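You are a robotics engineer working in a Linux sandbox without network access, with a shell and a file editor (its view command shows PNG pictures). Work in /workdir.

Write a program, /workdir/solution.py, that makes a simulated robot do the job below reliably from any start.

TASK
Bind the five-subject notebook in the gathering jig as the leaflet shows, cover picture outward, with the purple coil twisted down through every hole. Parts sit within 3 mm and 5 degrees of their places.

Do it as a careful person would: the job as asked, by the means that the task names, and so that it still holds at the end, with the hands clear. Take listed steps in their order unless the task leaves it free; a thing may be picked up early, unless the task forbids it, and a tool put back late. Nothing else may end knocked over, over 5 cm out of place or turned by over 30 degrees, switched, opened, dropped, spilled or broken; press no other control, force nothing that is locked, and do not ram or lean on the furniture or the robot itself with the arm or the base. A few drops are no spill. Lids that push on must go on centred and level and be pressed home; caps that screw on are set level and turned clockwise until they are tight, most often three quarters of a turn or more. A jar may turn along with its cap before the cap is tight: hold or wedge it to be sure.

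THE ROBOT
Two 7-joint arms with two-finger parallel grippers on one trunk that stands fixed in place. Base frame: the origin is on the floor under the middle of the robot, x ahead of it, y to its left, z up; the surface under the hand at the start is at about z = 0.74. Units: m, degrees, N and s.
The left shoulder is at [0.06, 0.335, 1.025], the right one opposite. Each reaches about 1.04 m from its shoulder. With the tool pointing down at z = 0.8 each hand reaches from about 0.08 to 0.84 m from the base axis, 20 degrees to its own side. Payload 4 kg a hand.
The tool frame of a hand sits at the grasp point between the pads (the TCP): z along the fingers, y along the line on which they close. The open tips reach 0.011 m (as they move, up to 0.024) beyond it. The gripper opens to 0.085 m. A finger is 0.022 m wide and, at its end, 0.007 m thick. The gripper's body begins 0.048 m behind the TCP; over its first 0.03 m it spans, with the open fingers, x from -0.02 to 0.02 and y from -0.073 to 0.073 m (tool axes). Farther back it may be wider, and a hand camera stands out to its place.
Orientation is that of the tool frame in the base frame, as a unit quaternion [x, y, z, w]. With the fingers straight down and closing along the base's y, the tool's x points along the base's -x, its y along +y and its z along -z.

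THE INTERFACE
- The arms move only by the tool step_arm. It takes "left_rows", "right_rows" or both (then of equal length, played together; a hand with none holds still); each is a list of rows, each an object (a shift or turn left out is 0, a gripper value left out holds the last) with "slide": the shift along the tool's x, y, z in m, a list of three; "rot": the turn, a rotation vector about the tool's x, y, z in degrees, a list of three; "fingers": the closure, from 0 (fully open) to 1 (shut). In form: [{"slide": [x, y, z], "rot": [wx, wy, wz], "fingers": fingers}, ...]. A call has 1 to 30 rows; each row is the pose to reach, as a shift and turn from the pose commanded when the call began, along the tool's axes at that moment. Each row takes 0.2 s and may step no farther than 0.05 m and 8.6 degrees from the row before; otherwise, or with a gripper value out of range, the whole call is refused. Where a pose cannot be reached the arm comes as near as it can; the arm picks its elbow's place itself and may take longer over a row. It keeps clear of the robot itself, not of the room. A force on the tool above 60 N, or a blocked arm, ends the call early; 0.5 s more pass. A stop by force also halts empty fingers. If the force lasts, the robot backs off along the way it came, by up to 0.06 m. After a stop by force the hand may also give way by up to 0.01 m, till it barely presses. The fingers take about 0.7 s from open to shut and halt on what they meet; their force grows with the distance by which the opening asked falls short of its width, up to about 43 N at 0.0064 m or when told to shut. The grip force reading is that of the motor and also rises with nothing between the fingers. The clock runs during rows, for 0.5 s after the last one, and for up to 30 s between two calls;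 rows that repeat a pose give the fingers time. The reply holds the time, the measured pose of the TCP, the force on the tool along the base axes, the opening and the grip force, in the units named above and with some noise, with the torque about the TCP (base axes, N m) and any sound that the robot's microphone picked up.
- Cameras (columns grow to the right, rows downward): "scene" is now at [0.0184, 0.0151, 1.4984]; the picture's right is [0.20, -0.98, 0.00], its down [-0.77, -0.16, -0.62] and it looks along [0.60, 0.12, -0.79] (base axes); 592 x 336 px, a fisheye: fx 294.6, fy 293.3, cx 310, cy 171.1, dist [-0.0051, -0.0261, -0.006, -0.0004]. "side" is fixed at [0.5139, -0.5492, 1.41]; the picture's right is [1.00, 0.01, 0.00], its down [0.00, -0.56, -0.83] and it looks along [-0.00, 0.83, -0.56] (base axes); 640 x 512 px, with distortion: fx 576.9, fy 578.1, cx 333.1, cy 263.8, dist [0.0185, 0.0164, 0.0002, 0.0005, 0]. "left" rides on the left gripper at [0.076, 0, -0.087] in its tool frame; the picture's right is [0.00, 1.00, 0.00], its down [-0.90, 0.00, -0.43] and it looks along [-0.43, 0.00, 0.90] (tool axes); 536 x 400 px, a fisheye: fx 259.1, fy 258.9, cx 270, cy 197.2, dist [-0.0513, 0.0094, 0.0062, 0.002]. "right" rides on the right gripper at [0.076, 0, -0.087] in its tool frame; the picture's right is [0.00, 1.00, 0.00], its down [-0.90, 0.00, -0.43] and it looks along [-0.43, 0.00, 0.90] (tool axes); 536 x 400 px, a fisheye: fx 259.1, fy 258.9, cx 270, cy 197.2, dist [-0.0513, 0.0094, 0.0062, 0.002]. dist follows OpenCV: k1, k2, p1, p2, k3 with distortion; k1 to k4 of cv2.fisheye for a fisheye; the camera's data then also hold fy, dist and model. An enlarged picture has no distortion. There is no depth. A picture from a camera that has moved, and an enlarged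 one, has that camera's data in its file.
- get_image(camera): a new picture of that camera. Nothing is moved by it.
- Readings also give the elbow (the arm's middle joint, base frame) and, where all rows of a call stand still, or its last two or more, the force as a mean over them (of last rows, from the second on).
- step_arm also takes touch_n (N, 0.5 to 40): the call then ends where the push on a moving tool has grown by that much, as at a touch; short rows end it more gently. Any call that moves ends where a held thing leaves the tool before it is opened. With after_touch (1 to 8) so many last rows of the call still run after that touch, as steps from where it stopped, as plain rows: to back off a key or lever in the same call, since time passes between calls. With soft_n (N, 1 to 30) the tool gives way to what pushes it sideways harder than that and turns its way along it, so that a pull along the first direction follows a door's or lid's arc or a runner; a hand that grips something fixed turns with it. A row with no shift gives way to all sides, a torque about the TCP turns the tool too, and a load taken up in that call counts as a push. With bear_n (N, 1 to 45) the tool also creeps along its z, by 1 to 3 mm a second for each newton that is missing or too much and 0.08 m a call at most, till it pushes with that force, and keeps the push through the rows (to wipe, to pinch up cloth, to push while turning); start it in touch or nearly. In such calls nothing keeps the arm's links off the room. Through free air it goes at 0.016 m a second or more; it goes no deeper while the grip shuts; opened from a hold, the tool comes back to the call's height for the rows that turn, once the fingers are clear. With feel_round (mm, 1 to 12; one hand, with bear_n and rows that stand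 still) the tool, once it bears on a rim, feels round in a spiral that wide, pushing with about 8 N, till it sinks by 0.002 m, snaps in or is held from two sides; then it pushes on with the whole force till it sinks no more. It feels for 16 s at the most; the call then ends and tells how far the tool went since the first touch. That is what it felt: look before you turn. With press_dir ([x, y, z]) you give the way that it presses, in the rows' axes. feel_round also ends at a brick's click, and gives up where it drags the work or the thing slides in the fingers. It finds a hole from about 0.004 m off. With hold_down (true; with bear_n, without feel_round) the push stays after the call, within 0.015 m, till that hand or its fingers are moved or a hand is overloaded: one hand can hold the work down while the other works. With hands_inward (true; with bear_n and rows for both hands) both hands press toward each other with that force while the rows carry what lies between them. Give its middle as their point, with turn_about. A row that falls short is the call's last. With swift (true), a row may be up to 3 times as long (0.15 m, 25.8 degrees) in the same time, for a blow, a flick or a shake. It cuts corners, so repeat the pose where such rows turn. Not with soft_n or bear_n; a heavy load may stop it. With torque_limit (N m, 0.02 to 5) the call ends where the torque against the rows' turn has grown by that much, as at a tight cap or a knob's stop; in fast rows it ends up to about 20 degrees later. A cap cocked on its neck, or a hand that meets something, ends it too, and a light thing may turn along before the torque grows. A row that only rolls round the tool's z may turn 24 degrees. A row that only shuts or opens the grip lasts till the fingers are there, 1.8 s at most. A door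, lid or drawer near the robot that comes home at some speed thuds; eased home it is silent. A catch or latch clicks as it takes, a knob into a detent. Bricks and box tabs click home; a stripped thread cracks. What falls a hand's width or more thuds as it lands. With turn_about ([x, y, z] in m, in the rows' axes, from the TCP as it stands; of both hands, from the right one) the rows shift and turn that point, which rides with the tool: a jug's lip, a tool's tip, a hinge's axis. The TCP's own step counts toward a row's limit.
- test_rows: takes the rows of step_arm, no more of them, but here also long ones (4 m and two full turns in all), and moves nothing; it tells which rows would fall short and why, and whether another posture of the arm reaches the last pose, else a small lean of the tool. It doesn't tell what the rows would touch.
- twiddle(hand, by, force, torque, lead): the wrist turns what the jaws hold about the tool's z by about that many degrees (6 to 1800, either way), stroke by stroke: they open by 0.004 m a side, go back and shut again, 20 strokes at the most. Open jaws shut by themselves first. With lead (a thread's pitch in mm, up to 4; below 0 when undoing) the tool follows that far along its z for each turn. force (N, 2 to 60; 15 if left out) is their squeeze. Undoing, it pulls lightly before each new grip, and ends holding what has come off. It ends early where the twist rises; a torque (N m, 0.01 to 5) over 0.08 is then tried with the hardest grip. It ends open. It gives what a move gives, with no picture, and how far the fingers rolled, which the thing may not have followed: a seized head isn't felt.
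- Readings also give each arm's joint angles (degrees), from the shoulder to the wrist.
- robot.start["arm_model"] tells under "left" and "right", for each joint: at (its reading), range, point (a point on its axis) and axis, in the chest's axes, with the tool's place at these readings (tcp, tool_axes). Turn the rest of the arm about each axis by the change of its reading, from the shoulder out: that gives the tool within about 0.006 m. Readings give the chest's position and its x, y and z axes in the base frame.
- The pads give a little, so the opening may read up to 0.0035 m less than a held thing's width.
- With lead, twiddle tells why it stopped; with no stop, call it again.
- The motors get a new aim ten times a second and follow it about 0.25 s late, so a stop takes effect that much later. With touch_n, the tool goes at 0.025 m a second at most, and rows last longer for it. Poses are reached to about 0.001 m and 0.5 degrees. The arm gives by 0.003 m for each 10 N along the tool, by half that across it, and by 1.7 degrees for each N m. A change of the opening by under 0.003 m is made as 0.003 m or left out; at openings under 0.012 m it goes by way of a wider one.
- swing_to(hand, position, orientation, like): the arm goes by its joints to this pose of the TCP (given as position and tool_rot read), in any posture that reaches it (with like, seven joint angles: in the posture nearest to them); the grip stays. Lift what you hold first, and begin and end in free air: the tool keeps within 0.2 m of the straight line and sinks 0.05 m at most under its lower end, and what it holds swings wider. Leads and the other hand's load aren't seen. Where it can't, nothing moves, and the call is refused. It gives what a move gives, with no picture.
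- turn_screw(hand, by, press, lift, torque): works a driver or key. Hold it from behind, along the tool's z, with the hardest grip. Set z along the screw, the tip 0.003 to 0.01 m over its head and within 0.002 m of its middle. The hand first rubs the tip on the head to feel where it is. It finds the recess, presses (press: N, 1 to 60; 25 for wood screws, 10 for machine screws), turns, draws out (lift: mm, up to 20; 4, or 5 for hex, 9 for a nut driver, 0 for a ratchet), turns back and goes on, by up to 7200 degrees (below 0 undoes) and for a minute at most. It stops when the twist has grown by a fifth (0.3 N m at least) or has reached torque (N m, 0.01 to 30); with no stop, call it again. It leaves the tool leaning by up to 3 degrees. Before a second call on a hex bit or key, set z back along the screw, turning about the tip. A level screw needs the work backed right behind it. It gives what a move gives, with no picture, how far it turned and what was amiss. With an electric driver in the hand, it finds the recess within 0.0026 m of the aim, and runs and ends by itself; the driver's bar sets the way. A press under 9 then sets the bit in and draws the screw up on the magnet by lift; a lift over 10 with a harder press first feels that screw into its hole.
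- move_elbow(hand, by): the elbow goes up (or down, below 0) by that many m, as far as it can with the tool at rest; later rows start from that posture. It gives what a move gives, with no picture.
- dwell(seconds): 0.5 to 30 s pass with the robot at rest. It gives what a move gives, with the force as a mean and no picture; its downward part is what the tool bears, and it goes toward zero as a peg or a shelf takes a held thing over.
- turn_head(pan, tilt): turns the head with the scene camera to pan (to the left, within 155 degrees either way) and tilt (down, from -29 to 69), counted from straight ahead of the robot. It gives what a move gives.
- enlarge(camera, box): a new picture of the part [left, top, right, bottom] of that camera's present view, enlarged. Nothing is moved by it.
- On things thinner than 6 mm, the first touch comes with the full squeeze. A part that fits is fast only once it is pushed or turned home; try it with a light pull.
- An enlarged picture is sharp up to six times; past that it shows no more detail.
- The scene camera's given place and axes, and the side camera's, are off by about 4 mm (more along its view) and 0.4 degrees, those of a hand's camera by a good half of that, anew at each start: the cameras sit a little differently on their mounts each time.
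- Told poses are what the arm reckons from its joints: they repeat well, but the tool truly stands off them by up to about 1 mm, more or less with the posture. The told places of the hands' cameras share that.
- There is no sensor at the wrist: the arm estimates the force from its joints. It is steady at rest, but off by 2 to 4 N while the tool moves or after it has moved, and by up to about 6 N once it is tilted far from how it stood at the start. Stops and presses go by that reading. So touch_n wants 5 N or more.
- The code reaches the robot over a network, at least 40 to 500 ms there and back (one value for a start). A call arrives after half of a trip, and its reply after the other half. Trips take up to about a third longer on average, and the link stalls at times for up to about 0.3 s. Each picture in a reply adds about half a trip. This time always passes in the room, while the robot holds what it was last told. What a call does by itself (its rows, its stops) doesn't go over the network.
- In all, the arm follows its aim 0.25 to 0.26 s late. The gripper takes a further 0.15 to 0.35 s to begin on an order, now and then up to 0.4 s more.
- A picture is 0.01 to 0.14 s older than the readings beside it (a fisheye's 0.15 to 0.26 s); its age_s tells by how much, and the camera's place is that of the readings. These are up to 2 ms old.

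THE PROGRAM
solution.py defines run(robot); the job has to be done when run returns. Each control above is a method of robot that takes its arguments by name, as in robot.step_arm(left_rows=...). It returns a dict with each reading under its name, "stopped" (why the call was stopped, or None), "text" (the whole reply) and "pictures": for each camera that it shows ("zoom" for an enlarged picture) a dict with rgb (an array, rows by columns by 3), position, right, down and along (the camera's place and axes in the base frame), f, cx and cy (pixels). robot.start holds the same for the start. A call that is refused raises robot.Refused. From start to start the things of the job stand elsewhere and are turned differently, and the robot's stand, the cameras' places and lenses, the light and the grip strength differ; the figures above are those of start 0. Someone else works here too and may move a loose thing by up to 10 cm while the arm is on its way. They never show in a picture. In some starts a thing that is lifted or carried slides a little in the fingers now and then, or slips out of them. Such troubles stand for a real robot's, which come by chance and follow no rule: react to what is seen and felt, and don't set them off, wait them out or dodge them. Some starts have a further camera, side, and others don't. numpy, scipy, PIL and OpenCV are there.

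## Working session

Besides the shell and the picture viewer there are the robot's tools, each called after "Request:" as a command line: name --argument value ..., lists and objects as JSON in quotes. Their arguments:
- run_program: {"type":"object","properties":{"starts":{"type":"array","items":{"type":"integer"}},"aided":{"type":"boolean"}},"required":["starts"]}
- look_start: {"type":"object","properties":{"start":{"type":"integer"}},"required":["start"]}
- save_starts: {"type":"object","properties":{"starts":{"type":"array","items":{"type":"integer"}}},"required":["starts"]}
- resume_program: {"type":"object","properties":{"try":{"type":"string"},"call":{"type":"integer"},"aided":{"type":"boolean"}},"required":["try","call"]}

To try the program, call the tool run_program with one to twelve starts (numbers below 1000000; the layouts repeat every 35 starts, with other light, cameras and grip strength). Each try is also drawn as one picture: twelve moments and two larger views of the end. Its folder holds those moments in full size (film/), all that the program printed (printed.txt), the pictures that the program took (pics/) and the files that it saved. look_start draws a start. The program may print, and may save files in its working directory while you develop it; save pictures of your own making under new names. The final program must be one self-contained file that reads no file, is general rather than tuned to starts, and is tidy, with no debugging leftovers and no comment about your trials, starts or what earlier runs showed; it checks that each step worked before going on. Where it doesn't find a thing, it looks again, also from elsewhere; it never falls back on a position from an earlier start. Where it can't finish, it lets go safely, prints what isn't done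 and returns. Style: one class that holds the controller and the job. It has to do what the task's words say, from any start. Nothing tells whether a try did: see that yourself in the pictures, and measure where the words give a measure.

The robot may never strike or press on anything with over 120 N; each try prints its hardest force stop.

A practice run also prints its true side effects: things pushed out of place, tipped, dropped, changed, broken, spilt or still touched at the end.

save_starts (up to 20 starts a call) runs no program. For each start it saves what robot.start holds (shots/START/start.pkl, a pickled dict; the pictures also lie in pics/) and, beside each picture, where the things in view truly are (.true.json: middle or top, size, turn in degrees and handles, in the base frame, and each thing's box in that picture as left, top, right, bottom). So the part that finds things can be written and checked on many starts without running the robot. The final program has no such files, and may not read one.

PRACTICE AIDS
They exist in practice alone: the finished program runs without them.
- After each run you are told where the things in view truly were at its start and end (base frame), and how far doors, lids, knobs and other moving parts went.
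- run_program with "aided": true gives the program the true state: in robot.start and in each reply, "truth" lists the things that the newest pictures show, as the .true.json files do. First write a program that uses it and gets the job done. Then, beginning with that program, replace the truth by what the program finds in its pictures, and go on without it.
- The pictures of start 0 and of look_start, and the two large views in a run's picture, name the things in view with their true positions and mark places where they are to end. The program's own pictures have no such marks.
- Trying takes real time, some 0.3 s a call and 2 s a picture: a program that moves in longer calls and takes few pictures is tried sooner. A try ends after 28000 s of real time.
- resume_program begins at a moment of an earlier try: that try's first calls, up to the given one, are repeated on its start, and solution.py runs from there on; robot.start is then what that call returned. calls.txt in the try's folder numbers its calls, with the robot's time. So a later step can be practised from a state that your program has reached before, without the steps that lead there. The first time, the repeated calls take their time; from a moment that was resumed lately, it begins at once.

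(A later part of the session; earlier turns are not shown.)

Request:
run_program --starts '[35,36,37,38,43,46,47,49,50,51,53,54]' --aided true

```text
start 35: the program ran to its end; ended at 1418 s after 758 calls; force stops 0; side effects: none; picture: runs/034_start35/film.png
truly, at the start (base frame, m): back board middle [0.539, -0.028, 0.829], turned -98.0 degrees; punched section middle [0.708, 0.351, 0.829], turned -95.0 degrees; punched section middle [0.662, -0.044, 0.829], turned -98.0 degrees; punched section middle [0.585, 0.362, 0.829], turned -95.0 degrees; punched section middle [0.477, -0.02, 0.829], turned -98.0 degrees; punched section middle [0.6, -0.036, 0.829], turned -98.0 degrees; front cover middle [0.647, 0.356, 0.829], turned -95.0 degrees; short binding coil middle [0.509, 0.369, 0.837], turned -95.0 degrees; sample board middle [0.513, -0.228, 0.755], turned -90.0 degrees; collating rack middle [0.56, -0.031, 0.77], turned -98.0 degrees; sample board middle [0.513, -0.31, 0.755], turned -90.0 degrees; sample board middle [0.669, -0.228, 0.755], turned -91.0 degrees; drying rack middle [0.591, -0.31, 0.747], turned -90.0 degrees; sample board middle [0.513, -0.392, 0.755], turned -91.0 degrees; sample board middle [0.669, -0.31, 0.755], turned -89.0 degrees; collating rack middle [0.606, 0.36, 0.78], turned -95.0 degrees
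truly, at the end (base frame, m): back board middle [0.62, 0.14, 0.843], turned -90.0 degrees; punched section middle [0.618, 0.139, 0.843], turned -90.0 degrees; punched section middle [0.616, 0.14, 0.844], turned -90.0 degrees; punched section middle [0.613, 0.14, 0.844], turned -90.0 degrees; punched section middle [0.611, 0.139, 0.845], turned -90.0 degrees; punched section middle [0.608, 0.139, 0.845], turned -90.0 degrees; front cover middle [0.606, 0.14, 0.845], turned -90.0 degrees; short binding coil middle [0.614, 0.197, 0.843], turned -92.0 degrees; sample board middle [0.513, -0.31, 0.755], turned -90.0 degrees; sample board middle [0.513, -0.392, 0.755], turned -91.0 degrees; sample board middle [0.513, -0.228, 0.755], turned -90.0 degrees; back cover middle [0.483, -0.52, 0.774], turned 180.0 degrees; cover rest middle [0.483, -0.52, 0.747], turned -90.0 degrees
INSPECT 0.0 1.1 0.2 2.4 0.83
INSPECT -3.6 1.7 0.4 1.4 0.89
INSPECT 0.0 1.4 0.2 1.4 0.89
T b(-1.1 1.1 -0.5|0 80) p(-3.0 0.1 -0.8|0 80) p(-5.2 1.1 -0.2|0 80) p(-8.1 1.1 -0.7|0 80) p(-10.3 0.1 -0.1|0 80) p(-13.2 0.1 -0.6|0 80) f(-15.2 1.1 -0.9|0 80) s(-7.0 58.1 -1.5|-2 79)

start 36: the program ran to its end; ended at 1578 s after 753 calls; force stops 0; side effects: none; picture: runs/034_start36/film.png
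truly, at the start (base frame, m): back board middle [0.597, 0.011, 0.829], turned -106.0 degrees; punched section middle [0.722, 0.453, 0.829], turned -59.0 degrees; punched section middle [0.716, -0.023, 0.829], turned -106.0 degrees; punched section middle [0.616, 0.39, 0.829], turned -59.0 degrees; punched section middle [0.537, 0.028, 0.829], turned -106.0 degrees; punched section middle [0.656, -0.006, 0.829], turned -106.0 degrees; front cover middle [0.669, 0.422, 0.829], turned -59.0 degrees; short binding coil middle [0.551, 0.351, 0.837], turned -59.0 degrees; sample board middle [0.563, -0.178, 0.755], turned -90.0 degrees; collating rack middle [0.634, 0.401, 0.78], turned -59.0 degrees; sample board middle [0.563, -0.26, 0.755], turned -90.0 degrees; collating rack middle [0.617, 0.005, 0.77], turned -106.0 degrees; sample board middle [0.563, -0.342, 0.755], turned -91.0 degrees; drying rack middle [0.641, -0.26, 0.747], turned -90.0 degrees; sample board middle [0.719, -0.178, 0.755], turned -91.0 degrees; sample board middle [0.719, -0.26, 0.755], turned -89.0 degrees
truly, at the end (base frame, m): back board middle [0.67, 0.19, 0.843], turned -90.0 degrees; punched section middle [0.668, 0.189, 0.843], turned -90.0 degrees; punched section middle [0.666, 0.189, 0.844], turned -90.0 degrees; punched section middle [0.663, 0.189, 0.844], turned -90.0 degrees; punched section middle [0.661, 0.189, 0.845], turned -90.0 degrees; punched section middle [0.658, 0.189, 0.845], turned -89.0 degrees; front cover middle [0.656, 0.191, 0.846], turned -89.0 degrees; short binding coil middle [0.663, 0.247, 0.844], turned -94.0 degrees; back cover middle [0.533, -0.47, 0.774], turned 180.0 degrees; sample board middle [0.563, -0.342, 0.755], turned -91.0 degrees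; cover rest middle [0.533, -0.47, 0.747], turned -90.0 degrees; sample board middle [0.563, -0.26, 0.755], turned -90.0 degrees
AGAIN tamp
INSPECT 0.0 1.4 0.8 2.6 0.88
SETBACK the left hand has no room to turn the coil 1555.0
T b(-1.1 1.1 -0.5|0 80) p(-3.0 0.1 -0.8|0 80) p(-5.2 0.1 -0.2|0 80) p(-8.1 0.1 -0.7|0 80) p(-10.3 0.1 -0.1|0 80) p(-13.2 0.1 -0.6|1 80) f(-15.4 2.1 0.0|1 80) s(-8.1 58.1 -0.7|-4 80)

start 37: the program ran to its end; ended at 1424 s after 757 calls; force stops 0; side effects: none; picture: runs/034_start37/film.png
truly, at the start (base frame, m): back board middle [0.661, -0.08, 0.829], turned -105.0 degrees; punched section middle [0.713, 0.353, 0.829], turned -96.0 degrees; punched section middle [0.78, -0.111, 0.829], turned -105.0 degrees; punched section middle [0.59, 0.366, 0.829], turned -96.0 degrees; punched section middle [0.6, -0.064, 0.829], turned -105.0 degrees; punched section middle [0.72, -0.095, 0.829], turned -105.0 degrees; front cover middle [0.652, 0.359, 0.829], turned -96.0 degrees; short binding coil middle [0.514, 0.374, 0.837], turned -96.0 degrees; sample board middle [0.563, -0.228, 0.755], turned -90.0 degrees; sample board middle [0.563, -0.31, 0.755], turned -90.0 degrees; collating rack middle [0.681, -0.085, 0.77], turned -105.0 degrees; collating rack middle [0.611, 0.363, 0.78], turned -96.0 degrees; drying rack middle [0.641, -0.31, 0.747], turned -90.0 degrees; sample board middle [0.563, -0.392, 0.755], turned -91.0 degrees; sample board middle [0.719, -0.228, 0.755], turned -91.0 degrees
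truly, at the end (base frame, m): back board middle [0.67, 0.14, 0.843], turned -90.0 degrees; punched section middle [0.668, 0.139, 0.843], turned -90.0 degrees; punched section middle [0.666, 0.139, 0.844], turned -90.0 degrees; punched section middle [0.663, 0.139, 0.844], turned -90.0 degrees; punched section middle [0.661, 0.139, 0.845], turned -90.0 degrees; punched section middle [0.658, 0.139, 0.845], turned -90.0 degrees; front cover middle [0.656, 0.14, 0.846], turned -89.0 degrees; short binding coil middle [0.662, 0.196, 0.844], turned -91.0 degrees; sample board middle [0.563, -0.31, 0.755], turned -90.0 degrees; sample board middle [0.563, -0.392, 0.755], turned -91.0 degrees
BACK -2643 0 0.0046
BACK -2660 43 0.0015
BACK -2771 50 0.0045
INSPECT 2.2 1.6 0.2 2.1 0.92
T b(-1.1 1.1 -0.5|0 80) p(-3.0 0.1 -0.8|0 80) p(-5.2 0.1 -0.2|0 80) p(-8.1 0.1 -0.7|0 80) p(-10.3 0.1 -0.1|0 80) p(-13.2 0.1 -0.6|0 80) f(-15.4 1.1 0.0|1 80) s(-9.1 57.1 -0.9|-1 79)

start 38: the program ran to its end; ended at 1407 s after 763 calls; force stops 0; side effects: none; picture: runs/034_start38/film.png
truly, at the start (base frame, m): back board middle [0.607, -0.021, 0.829], turned -90.0 degrees; punched section middle [0.688, 0.379, 0.829], turned -95.0 degrees; punched section middle [0.731, -0.022, 0.829], turned -90.0 degrees; punched section middle [0.564, 0.389, 0.829], turned -95.0 degrees; punched section middle [0.545, -0.021, 0.829], turned -90.0 degrees; punched section middle [0.669, -0.022, 0.829], turned -90.0 degrees; front cover middle [0.626, 0.384, 0.829], turned -95.0 degrees; short binding coil middle [0.489, 0.395, 0.837], turned -95.0 degrees; sample board middle [0.513, -0.178, 0.755], turned -90.0 degrees; collating rack middle [0.628, -0.022, 0.77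], turned -90.0 degrees; sample board middle [0.513, -0.26, 0.755], turned -90.0 degrees; sample board middle [0.669, -0.178, 0.755], turned -91.0 degrees; drying rack middle [0.591, -0.26, 0.747], turned -90.0 degrees; sample board middle [0.513, -0.342, 0.755], turned -91.0 degrees; sample board middle [0.669, -0.26, 0.755], turned -89.0 degrees
truly, at the end (base frame, m): back board middle [0.62, 0.19, 0.843], turned -90.0 degrees; punched section middle [0.618, 0.189, 0.843], turned -90.0 degrees; punched section middle [0.616, 0.189, 0.844], turned -90.0 degrees; punched section middle [0.613, 0.189, 0.844], turned -90.0 degrees; punched section middle [0.61, 0.189, 0.845], turned -90.0 degrees; punched section middle [0.608, 0.189, 0.845], turned -90.0 degrees; front cover middle [0.606, 0.19, 0.846], turned -90.0 degrees; short binding coil middle [0.612, 0.246, 0.844], turned -93.0 degrees; sample board middle [0.513, -0.342, 0.755], turned -91.0 degrees; back cover middle [0.483, -0.47, 0.774], turned 180.0 degrees; sample board middle [0.513, -0.26, 0.755], turned -90.0 degrees; cover rest middle [0.483, -0.47, 0.747], turned -90.0 degrees; sample board middle [0.513, -0.178, 0.755], turned -90.0 degrees
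BACK -2287 0 0.0049
INSPECT 15.1 1.4 0.6 1.0 0.95
INSPECT 3.6 0.6 0.1 1.3 0.97
INSPECT 0.0 1.0 0.2 1.3 0.92
T b(-1.1 1.1 -0.5|0 80) p(-3.0 0.1 -0.8|0 80) p(-5.2 0.1 -0.2|0 80) p(-8.1 0.1 -0.7|0 80) p(-11.3 0.1 -0.2|0 80) p(-13.2 0.1 -0.6|0 80) f(-15.4 1.1 0.0|0 80) s(-9.1 57.1 -0.9|-3 79)

start 43: the program ran to its end; ended at 228 s after 84 calls; force stops 0; side effects: none; picture: runs/034_start43/film.png
truly, at the start (base frame, m): back board middle [0.552, -0.036, 0.829], turned -87.0 degrees; punched section middle [0.747, 0.337, 0.829], turned -81.0 degrees; punched section middle [0.676, -0.029, 0.829], turned -87.0 degrees; punched section middle [0.624, 0.318, 0.829], turned -81.0 degrees; punched section middle [0.49, -0.04, 0.829], turned -87.0 degrees; punched section middle [0.614, -0.032, 0.829], turned -87.0 degrees; front cover middle [0.686, 0.327, 0.829], turned -81.0 degrees; short binding coil middle [0.549, 0.307, 0.837], turned -82.0 degrees; sample board middle [0.513, -0.228, 0.755], turned -90.0 degrees; sample board middle [0.513, -0.31, 0.755], turned -90.0 degrees; collating rack middle [0.573, -0.035, 0.77], turned -87.0 degrees; drying rack middle [0.591, -0.31, 0.747], turned -90.0 degrees; sample board middle [0.513, -0.392, 0.755], turned -91.0 degrees; sample board middle [0.669, -0.228, 0.755], turned -91.0 degrees; sample board middle [0.669, -0.31, 0.755], turned -89.0 degrees
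truly, at the end (base frame, m): back board middle [0.62, 0.14, 0.843], turned -90.0 degrees; punched section middle [0.618, 0.142, 0.843], turned -90.0 degrees; punched section middle [0.676, -0.029, 0.829], turned -87.0 degrees; punched section middle [0.624, 0.318, 0.829], turned -81.0 degrees; punched section middle [0.49, -0.04, 0.829], turned -87.0 degrees; punched section middle [0.614, -0.032, 0.829], turned -87.0 degrees; front cover middle [0.686, 0.327, 0.829], turned -81.0 degrees; short binding coil middle [0.549, 0.307, 0.837], turned -82.0 degrees; sample board middle [0.513, -0.31, 0.755], turned -90.0 degrees; sample board middle [0.513, -0.392, 0.755], turned -91.0 degrees; sample board middle [0.513, -0.228, 0.755], turned -90.0 degrees; back cover middle [0.483, -0.52, 0.774], turned 180.0 degrees; cover rest middle [0.483, -0.52, 0.747], turned -90.0 degrees
SETBACK the green sheet does not go into the pocket 220.8
T b(-1.1 1.1 -0.5|0 80)

start 46: the program ran to its end; ended at 1336 s after 734 calls; force stops 0; side effects: none; picture: runs/034_start46/film.png
truly, at the start (base frame, m): back board middle [0.62, -0.02, 0.829], turned -63.0 degrees; punched section middle [0.753, 0.354, 0.829], turned -111.0 degrees; punched section middle [0.73, 0.037, 0.829], turned -63.0 degrees; punched section middle [0.638, 0.398, 0.829], turned -111.0 degrees; punched section middle [0.564, -0.048, 0.829], turned -63.0 degrees; punched section middle [0.675, 0.008, 0.829], turned -63.0 degrees; front cover middle [0.696, 0.376, 0.829], turned -111.0 degrees; short binding coil middle [0.567, 0.425, 0.837], turned -111.0 degrees; sample board middle [0.563, -0.178, 0.755], turned -90.0 degrees; sample board middle [0.563, -0.26, 0.755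], turned -90.0 degrees; sample board middle [0.563, -0.342, 0.755], turned -91.0 degrees; drying rack middle [0.641, -0.26, 0.747], turned -90.0 degrees; collating rack middle [0.638, -0.01, 0.77], turned -63.0 degrees; sample board middle [0.719, -0.178, 0.755], turned -91.0 degrees; sample board middle [0.719, -0.26, 0.755], turned -89.0 degrees
truly, at the end (base frame, m): back board middle [0.67, 0.19, 0.843], turned -90.0 degrees; punched section middle [0.668, 0.19, 0.843], turned -90.0 degrees; punched section middle [0.666, 0.19, 0.844], turned -90.0 degrees; punched section middle [0.663, 0.19, 0.844], turned -90.0 degrees; punched section middle [0.661, 0.19, 0.845], turned -90.0 degrees; punched section middle [0.658, 0.19, 0.845], turned -90.0 degrees; front cover middle [0.656, 0.191, 0.846], turned -90.0 degrees; short binding coil middle [0.663, 0.247, 0.843], turned -93.0 degrees; back cover middle [0.533, -0.47, 0.774], turned 180.0 degrees; sample board middle [0.563, -0.342, 0.755], turned -91.0 degrees; sample board middle [0.563, -0.26, 0.755], turned -90.0 degrees; cover rest middle [0.533, -0.47, 0.747], turned -90.0 degrees
BACK -539 0 0.0050
BACK -2311 28 0.0026
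INSPECT 0.0 1.9 0.8 1.8 0.95
T b(-1.1 1.1 -0.5|0 80) p(-3.0 1.1 -0.8|0 80) p(-5.2 1.1 -0.2|0 80) p(-8.1 1.1 -0.7|0 80) p(-10.3 1.1 -0.1|0 80) p(-13.2 1.1 -0.6|0 80) f(-15.4 2.1 0.0|0 80) s(-8.0 58.1 -1.7|-3 79)

start 47: the program ran to its end; ended at 1605 s after 773 calls; force stops 0; side effects: none; picture: runs/034_start47/film.png
truly, at the start (base frame, m): back board middle [0.599, -0.074, 0.829], turned -106.0 degrees; punched section middle [0.76, 0.318, 0.829], turned -105.0 degrees; punched section middle [0.718, -0.108, 0.829], turned -106.0 degrees; punched section middle [0.641, 0.351, 0.829], turned -105.0 degrees; punched section middle [0.539, -0.057, 0.829], turned -106.0 degrees; punched section middle [0.659, -0.091, 0.829], turned -106.0 degrees; front cover middle [0.701, 0.335, 0.829], turned -105.0 degrees; short binding coil middle [0.568, 0.371, 0.837], turned -105.0 degrees; sample board middle [0.563, -0.228, 0.755], turned -90.0 degrees; collating rack middle [0.619, -0.08, 0.77], turned -106.0 degrees; sample board middle [0.563, -0.31, 0.755], turned -90.0 degrees; sample board middle [0.563, -0.392, 0.755], turned -91.0 degrees; drying rack middle [0.641, -0.31, 0.747], turned -90.0 degrees
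truly, at the end (base frame, m): back board middle [0.67, 0.139, 0.843], turned -90.0 degrees; punched section middle [0.668, 0.139, 0.843], turned -90.0 degrees; punched section middle [0.665, 0.139, 0.844], turned -90.0 degrees; punched section middle [0.663, 0.139, 0.844], turned -90.0 degrees; punched section middle [0.66, 0.139, 0.845], turned -90.0 degrees; punched section middle [0.658, 0.139, 0.845], turned -89.0 degrees; front cover middle [0.656, 0.14, 0.846], turned -89.0 degrees; short binding coil middle [0.663, 0.196, 0.844], turned -83.0 degrees; sample board middle [0.563, -0.31, 0.755], turned -90.0 degrees; sample board middle [0.563, -0.392, 0.755], turned -91.0 degrees
DRAWN 0.0181
DRAWN 0.036
STOPPED sweep stopped in row 10 (left hand): the held thing left the tool; the commanded pose is now the measured one
BACK -2674 32 0.0035
BACK -2649 25 0.0009
INSPECT 0.0 0.7 0.1 2.0 0.88
T b(-1.1 0.1 -0.5|0 80) p(-3.0 0.1 -0.8|0 80) p(-6.2 0.1 -0.4|0 80) p(-8.1 0.1 -0.7|0 80) p(-11.3 0.1 -0.2|0 80) p(-13.2 0.1 -0.6|1 80) f(-15.4 1.1 0.0|1 80) s(-8.1 57.1 -0.7|7 79)

start 49: the program ran to its end; ended at 566 s after 292 calls; force stops 0; side effects: none; picture: runs/034_start49/film.png
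truly, at the start (base frame, m): back board middle [0.58, -0.034, 0.829], turned -102.0 degrees; punched section middle [0.647, 0.452, 0.829], turned -68.0 degrees; punched section middle [0.701, -0.059, 0.829], turned -102.0 degrees; punched section middle [0.532, 0.406, 0.829], turned -68.0 degrees; punched section middle [0.519, -0.021, 0.829], turned -102.0 degrees; punched section middle [0.64, -0.046, 0.829], turned -102.0 degrees; front cover middle [0.59, 0.429, 0.829], turned -68.0 degrees; short binding coil middle [0.462, 0.377, 0.837], turned -68.0 degrees; collating rack middle [0.552, 0.414, 0.78], turned -68.0 degrees; sample board middle [0.463, -0.178, 0.755], turned -90.0 degrees; sample board middle [0.463, -0.26, 0.755], turned -90.0 degrees
truly, at the end (base frame, m): back board middle [0.57, 0.191, 0.843], turned -90.0 degrees; punched section middle [0.568, 0.19, 0.843], turned -90.0 degrees; punched section middle [0.566, 0.19, 0.844], turned -90.0 degrees; punched section middle [0.563, 0.19, 0.845], turned -90.0 degrees; punched section middle [0.561, 0.19, 0.845], turned -90.0 degrees; punched section middle [0.559, 0.19, 0.845], turned -90.0 degrees; front cover middle [0.556, 0.191, 0.846], turned -90.0 degrees; short binding coil middle [0.605, 0.306, 0.945], turned 108.0 degrees; sample board middle [0.463, -0.342, 0.755], turned -91.0 degrees; sample board middle [0.463, -0.26, 0.755], turned -90.0 degrees; back cover middle [0.433, -0.47, 0.774], turned 180.0 degrees; cover rest middle [0.433, -0.47, 0.747], turned -90.0 degrees; sample board middle [0.463, -0.178, 0.755], turned -90.0 degrees; drying rack middle [0.541, -0.26, 0.747], turned -90.0 degrees; collating rack middle [0.55, 0.413, 0.78], turned -68.0 degrees
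BACK -179 0 0.0062
BACK -179 0 0.0058
BACK -179 0 0.0054
BACK -149 90 0.0038
BACK -226 43 0.0045
BACK -207 57 0.0050
STOPPED sweep stopped in row 12 (left hand): the held thing left the tool; the commanded pose is now the measured one
BACK 156 352 0.0005
SETBACK the coil is not seen on the spine 549.6
T b(-1.1 2.1 -0.5|0 80) p(-3.0 1.1 -0.8|0 80) p(-5.2 1.1 -0.2|0 80) p(-8.3 1.1 0.3|0 80) p(-10.3 1.1 -0.1|0 80) p(-12.2 1.1 -0.4|0 80) f(-15.4 2.1 0.0|0 80) s(15.7 117.1 106.0|198 112)

start 50: the program ran to its end; ended at 358 s after 177 calls; force stops 0; side effects: none; picture: runs/034_start50/film.png
truly, at the start (base frame, m): back board middle [0.565, -0.031, 0.829], turned -71.0 degrees; punched section middle [0.667, 0.408, 0.829], turned -75.0 degrees; punched section middle [0.681, 0.01, 0.829], turned -71.0 degrees; punched section middle [0.547, 0.377, 0.829], turned -75.0 degrees; punched section middle [0.506, -0.052, 0.829], turned -71.0 degrees; punched section middle [0.623, -0.011, 0.829], turned -71.0 degrees; front cover middle [0.608, 0.392, 0.829], turned -75.0 degrees; short binding coil middle [0.474, 0.357, 0.837], turned -76.0 degrees; sample board middle [0.463, -0.178, 0.755], turned -90.0 degrees; collating rack middle [0.585, -0.024, 0.77], turned -71.0 degrees; sample board middle [0.463, -0.26, 0.755], turned -90.0 degrees; sample board middle [0.619, -0.178, 0.755], turned -91.0 degrees; collating rack middle [0.568, 0.382, 0.78], turned -75.0 degrees; drying rack middle [0.541, -0.26, 0.747], turned -90.0 degrees; sample board middle [0.619, -0.26, 0.755], turned -89.0 degrees; sample board middle [0.463, -0.342, 0.755], turned -91.0 degrees
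truly, at the end (base frame, m): back board middle [0.57, 0.191, 0.843], turned -90.0 degrees; punched section middle [0.568, 0.191, 0.843], turned -90.0 degrees; punched section middle [0.565, 0.191, 0.844], turned -90.0 degrees; punched section middle [0.563, 0.191, 0.844], turned -90.0 degrees; punched section middle [0.561, 0.191, 0.845], turned -90.0 degrees; punched section middle [0.558, 0.195, 0.845], turned -90.0 degrees; front cover middle [0.556, 0.19, 0.845], turned -90.0 degrees; short binding coil middle [0.474, 0.357, 0.837], turned -76.0 degrees; sample board middle [0.463, -0.342, 0.755], turned -91.0 degrees; sample board middle [0.463, -0.26, 0.755], turned -90.0 degrees; back cover middle [0.433, -0.47, 0.774], turned 180.0 degrees; cover rest middle [0.433, -0.47, 0.747], turned -90.0 degrees; sample board middle [0.463, -0.178, 0.755], turned -90.0 degrees; drying rack middle [0.541, -0.26, 0.747], turned -90.0 degrees
SETBACK the cover sheet is not seen in the pocket 354.0
T b(-1.1 2.1 -0.5|0 80) p(-3.0 2.1 -0.8|0 80) p(-6.2 2.1 -0.4|0 80) p(-8.1 2.1 -0.7|0 80) p(-10.3 2.1 -0.1|0 80) p(-13.2 6.1 -0.6|0 80) f(-15.2 1.1 -0.9|0 80)

start 51: the program ran to its end; ended at 576 s after 282 calls; force stops 0; side effects: none; picture: runs/034_start51/film.png
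truly, at the start (base frame, m): back board middle [0.534, -0.007, 0.829], turned -87.0 degrees; punched section middle [0.689, 0.468, 0.829], turned -78.0 degrees; punched section middle [0.658, -0.001, 0.829], turned -87.0 degrees; punched section middle [0.568, 0.442, 0.829], turned -78.0 degrees; punched section middle [0.472, -0.009, 0.829], turned -87.0 degrees; punched section middle [0.596, -0.004, 0.829], turned -87.0 degrees; front cover middle [0.629, 0.455, 0.829], turned -78.0 degrees; short binding coil middle [0.494, 0.426, 0.837], turned -78.0 degrees; sample board middle [0.463, -0.128, 0.755], turned -90.0 degrees; collating rack middle [0.555, -0.006, 0.77], turned -87.0 degrees; sample board middle [0.463, -0.21, 0.755], turned -90.0 degrees; collating rack middle [0.589, 0.446, 0.78], turned -78.0 degrees; drying rack middle [0.541, -0.21, 0.747], turned -90.0 degrees; sample board middle [0.619, -0.128, 0.755], turned -91.0 degrees; sample board middle [0.463, -0.292, 0.755], turned -91.0 degrees
truly, at the end (base frame, m): back board middle [0.57, 0.242, 0.843], turned -90.0 degrees; punched section middle [0.568, 0.241, 0.843], turned -90.0 degrees; punched section middle [0.566, 0.241, 0.844], turned -90.0 degrees; punched section middle [0.563, 0.242, 0.844], turned -90.0 degrees; punched section middle [0.561, 0.243, 0.845], turned -90.0 degrees; punched section middle [0.557, 0.239, 0.845], turned -90.0 degrees; front cover middle [0.555, 0.241, 0.846], turned -90.0 degrees; short binding coil middle [0.62, 0.35, 0.941], turned -2.0 degrees; back cover middle [0.433, -0.42, 0.774], turned 180.0 degrees; cover rest middle [0.433, -0.42, 0.747], turned -90.0 degrees; sample board middle [0.463, -0.292, 0.755], turned -91.0 degrees; sample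 board middle [0.463, -0.21, 0.755], turned -90.0 degrees; sample board middle [0.463, -0.128, 0.755], turned -90.0 degrees; sample board middle [0.463, -0.548, 0.755], turned -90.0 degrees; drying rack middle [0.541, -0.21, 0.747], turned -90.0 degrees
BACK -59 0 0.0056
BACK -59 0 0.0054
BACK -59 0 0.0046
BACK -119 0 0.0053
BACK -263 32 0.0026
STOPPED sweep stopped in row 12 (left hand): the held thing left the tool; the commanded pose is now the measured one
BACK -212 104 0.0017
SETBACK the coil is not seen on the spine 556.1
T b(-1.1 3.1 -0.5|0 80) p(-3.0 2.1 -0.8|0 80) p(-5.2 2.1 -0.2|0 80) p(-8.1 3.1 -0.7|0 80) p(-10.3 4.1 -0.1|0 80) p(-14.2 0.1 -0.8|0 81) f(-16.4 2.1 -0.1|0 81) s(31.2 111.1 104.7|88 59)

start 53: the program ran to its end; ended at 499 s after 232 calls; force stops 0; side effects: none; picture: runs/034_start53/film.png
truly, at the start (base frame, m): back board middle [0.656, -0.047, 0.829], turned -80.0 degrees; punched section middle [0.715, 0.402, 0.829], turned -81.0 degrees; punched section middle [0.778, -0.027, 0.829], turned -80.0 degrees; punched section middle [0.593, 0.382, 0.829], turned -81.0 degrees; punched section middle [0.594, -0.058, 0.829], turned -80.0 degrees; punched section middle [0.717, -0.037, 0.829], turned -80.0 degrees; front cover middle [0.654, 0.392, 0.829], turned -81.0 degrees; short binding coil middle [0.518, 0.37, 0.837], turned -81.0 degrees; sample board middle [0.563, -0.228, 0.755], turned -90.0 degrees; sample board middle [0.563, -0.31, 0.755], turned -90.0 degrees; collating rack middle [0.677, -0.044, 0.77], turned -80.0 degrees; drying rack middle [0.641, -0.31, 0.747], turned -90.0 degrees; sample board middle [0.563, -0.392, 0.755], turned -91.0 degrees; sample board middle [0.719, -0.228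, 0.755], turned -91.0 degrees; collating rack middle [0.614, 0.385, 0.78], turned -81.0 degrees
truly, at the end (base frame, m): back board middle [0.67, 0.152, 0.843], turned -90.0 degrees; punched section middle [0.668, 0.151, 0.844], turned -90.0 degrees; punched section middle [0.665, 0.139, 0.844], turned -90.0 degrees; punched section middle [0.663, 0.139, 0.844], turned -90.0 degrees; punched section middle [0.66, 0.139, 0.845], turned -90.0 degrees; punched section middle [0.658, 0.139, 0.845], turned -90.0 degrees; front cover middle [0.656, 0.139, 0.846], turned -90.0 degrees; short binding coil middle [0.73, 0.147, 0.865], turned 9.0 degrees; sample board middle [0.563, -0.31, 0.755], turned -90.0 degrees; sample board middle [0.563, -0.392, 0.755], turned -91.0 degrees
STOPPED sweep stopped in row 7 (left hand): the arm was blocked (upper arm on something outside); the commanded pose is now the measured one
BACK 232 352 0.0022
SETBACK the left hand has no room to turn the coil 481.9
T b(-3.1 1.1 5.3|0 81) p(-5.2 -0.9 5.9|0 81) p(-7.2 0.1 -0.5|1 81) p(-10.3 0.1 -0.1|1 81) p(-12.2 0.1 -0.4|1 81) p(-14.2 0.1 -0.8|1 81) f(-16.4 0.1 -0.1|1 81) s(-15.4 34.1 161.5|-77 81)

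start 54: the program ran to its end; ended at 1380 s after 741 calls; force stops 0; side effects: none; picture: runs/034_start54/film.png
truly, at the start (base frame, m): back board middle [0.627, -0.059, 0.829], turned -75.0 degrees; punched section middle [0.752, 0.382, 0.829], turned -85.0 degrees; punched section middle [0.747, -0.028, 0.829], turned -75.0 degrees; punched section middle [0.629, 0.372, 0.829], turned -85.0 degrees; punched section middle [0.567, -0.075, 0.829], turned -75.0 degrees; punched section middle [0.687, -0.044, 0.829], turned -75.0 degrees; front cover middle [0.691, 0.377, 0.829], turned -85.0 degrees; short binding coil middle [0.553, 0.366, 0.837], turned -85.0 degrees; sample board middle [0.513, -0.228, 0.755], turned -90.0 degrees; sample board middle [0.513, -0.31, 0.755], turned -90.0 degrees; drying rack middle [0.591, -0.31, 0.747], turned -90.0 degrees; sample board middle [0.669, -0.228, 0.755], turned -91.0 degrees; sample board middle [0.513, -0.392, 0.755], turned -91.0 degrees; sample board middle [0.669, -0.31, 0.755], turned -89.0 degrees; collating rack middle [0.647, -0.054, 0.77], turned -75.0 degrees; sample board middle [0.669, -0.392, 0.755], turned -91.0 degrees
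truly, at the end (base frame, m): back board middle [0.62, 0.141, 0.843], turned -90.0 degrees; punched section middle [0.618, 0.14, 0.843], turned -90.0 degrees; punched section middle [0.616, 0.14, 0.844], turned -90.0 degrees; punched section middle [0.613, 0.14, 0.844], turned -90.0 degrees; punched section middle [0.611, 0.14, 0.845], turned -90.0 degrees; punched section middle [0.608, 0.14, 0.845], turned -90.0 degrees; front cover middle [0.606, 0.141, 0.846], turned -90.0 degrees; short binding coil middle [0.613, 0.197, 0.844], turned -94.0 degrees; sample board middle [0.513, -0.31, 0.755], turned -90.0 degrees; sample board middle [0.513, -0.392, 0.755], turned -91.0 degrees; sample board middle [0.513, -0.228, 0.755], turned -90.0 degrees; back cover middle [0.483, -0.52, 0.774], turned 180.0 degrees; cover rest middle [0.483, -0.52, 0.747], turned -90.0 degrees
DRAWN 0.0189
INSPECT 0.0 0.7 0.3 1.4 0.9
T b(-1.1 2.1 -0.5|0 80) p(-3.0 1.1 -0.8|0 80) p(-5.2 1.1 -0.2|0 80) p(-8.1 1.1 -0.7|0 80) p(-10.3 1.1 -0.1|0 80) p(-13.2 1.1 -0.6|0 80) f(-15.4 2.1 0.0|0 80) s(-8.1 58.1 -0.7|-4 80)
```

```bash
cd /workdir; ls; ls runs | tail -30; wc -l src/*.py dev.py; cat mk.sh; cat /tmp/sub.py
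```

```text
mk.sh
pics
runs
shots
solution.py
src
start0
tools
v
031_start40
031_start43
031_start46
031_start47
031_start54
032_start40
033_start39
033_start40
033_start41
033_start42
033_start44
033_start45
033_start46
033_start47
033_start48
033_start50
033_start52
033_start54
034_start35
034_start36
034_start37
034_start38
034_start43
034_start46
034_start47
034_start49
034_start50
034_start51
034_start53
034_start54
   233 src/10_head.py
   212 src/20_vision.py
   331 src/30_robot.py
   141 src/40_survey.py
   249 src/50_gather.py
   104 src/55_coil.py
   162 src/60_thread.py
    35 src/70_run.py
    74 src/dev.py
    18 src/x1.py
    18 src/x10.py
    38 src/x11.py
    13 src/x12.py
    26 src/x2.py
    28 src/x3.py
    12 src/x4.py
    26 src/x5.py
    10 src/x6.py
    24 src/x7.py
    12 src/x8.py
    22 src/x9.py
     9 src/y1.py
    15 src/y2.py
    10 src/y3.py
    23 src/y4.py
    23 src/y5.py
     6 src/z1.py
  1874 total
#!/bin/bash
cd /workdir/src; cat [0-9]*.py dev.py "$@" > ../solution.py; python3 -c "import ast;ast.parse(open('../solution.py').read())"; date
def sub(f,a,b):
    f='/workdir/src/'+f; s=open(f).read(); assert s.count(a)==1,(f,a,s.count(a)); open(f,'w').write(s.replace(a,b))
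def cut(f,a,z,b):
    f='/workdir/src/'+f; s=open(f).read(); assert s.count(a)==1,(f,a,s.count(a)); i=s.index(a); j=s.index(z,i+1) if z else len(s); open(f,'w').write(s[:i]+b+s[j:])wc: dev.py: No such file or directory
```

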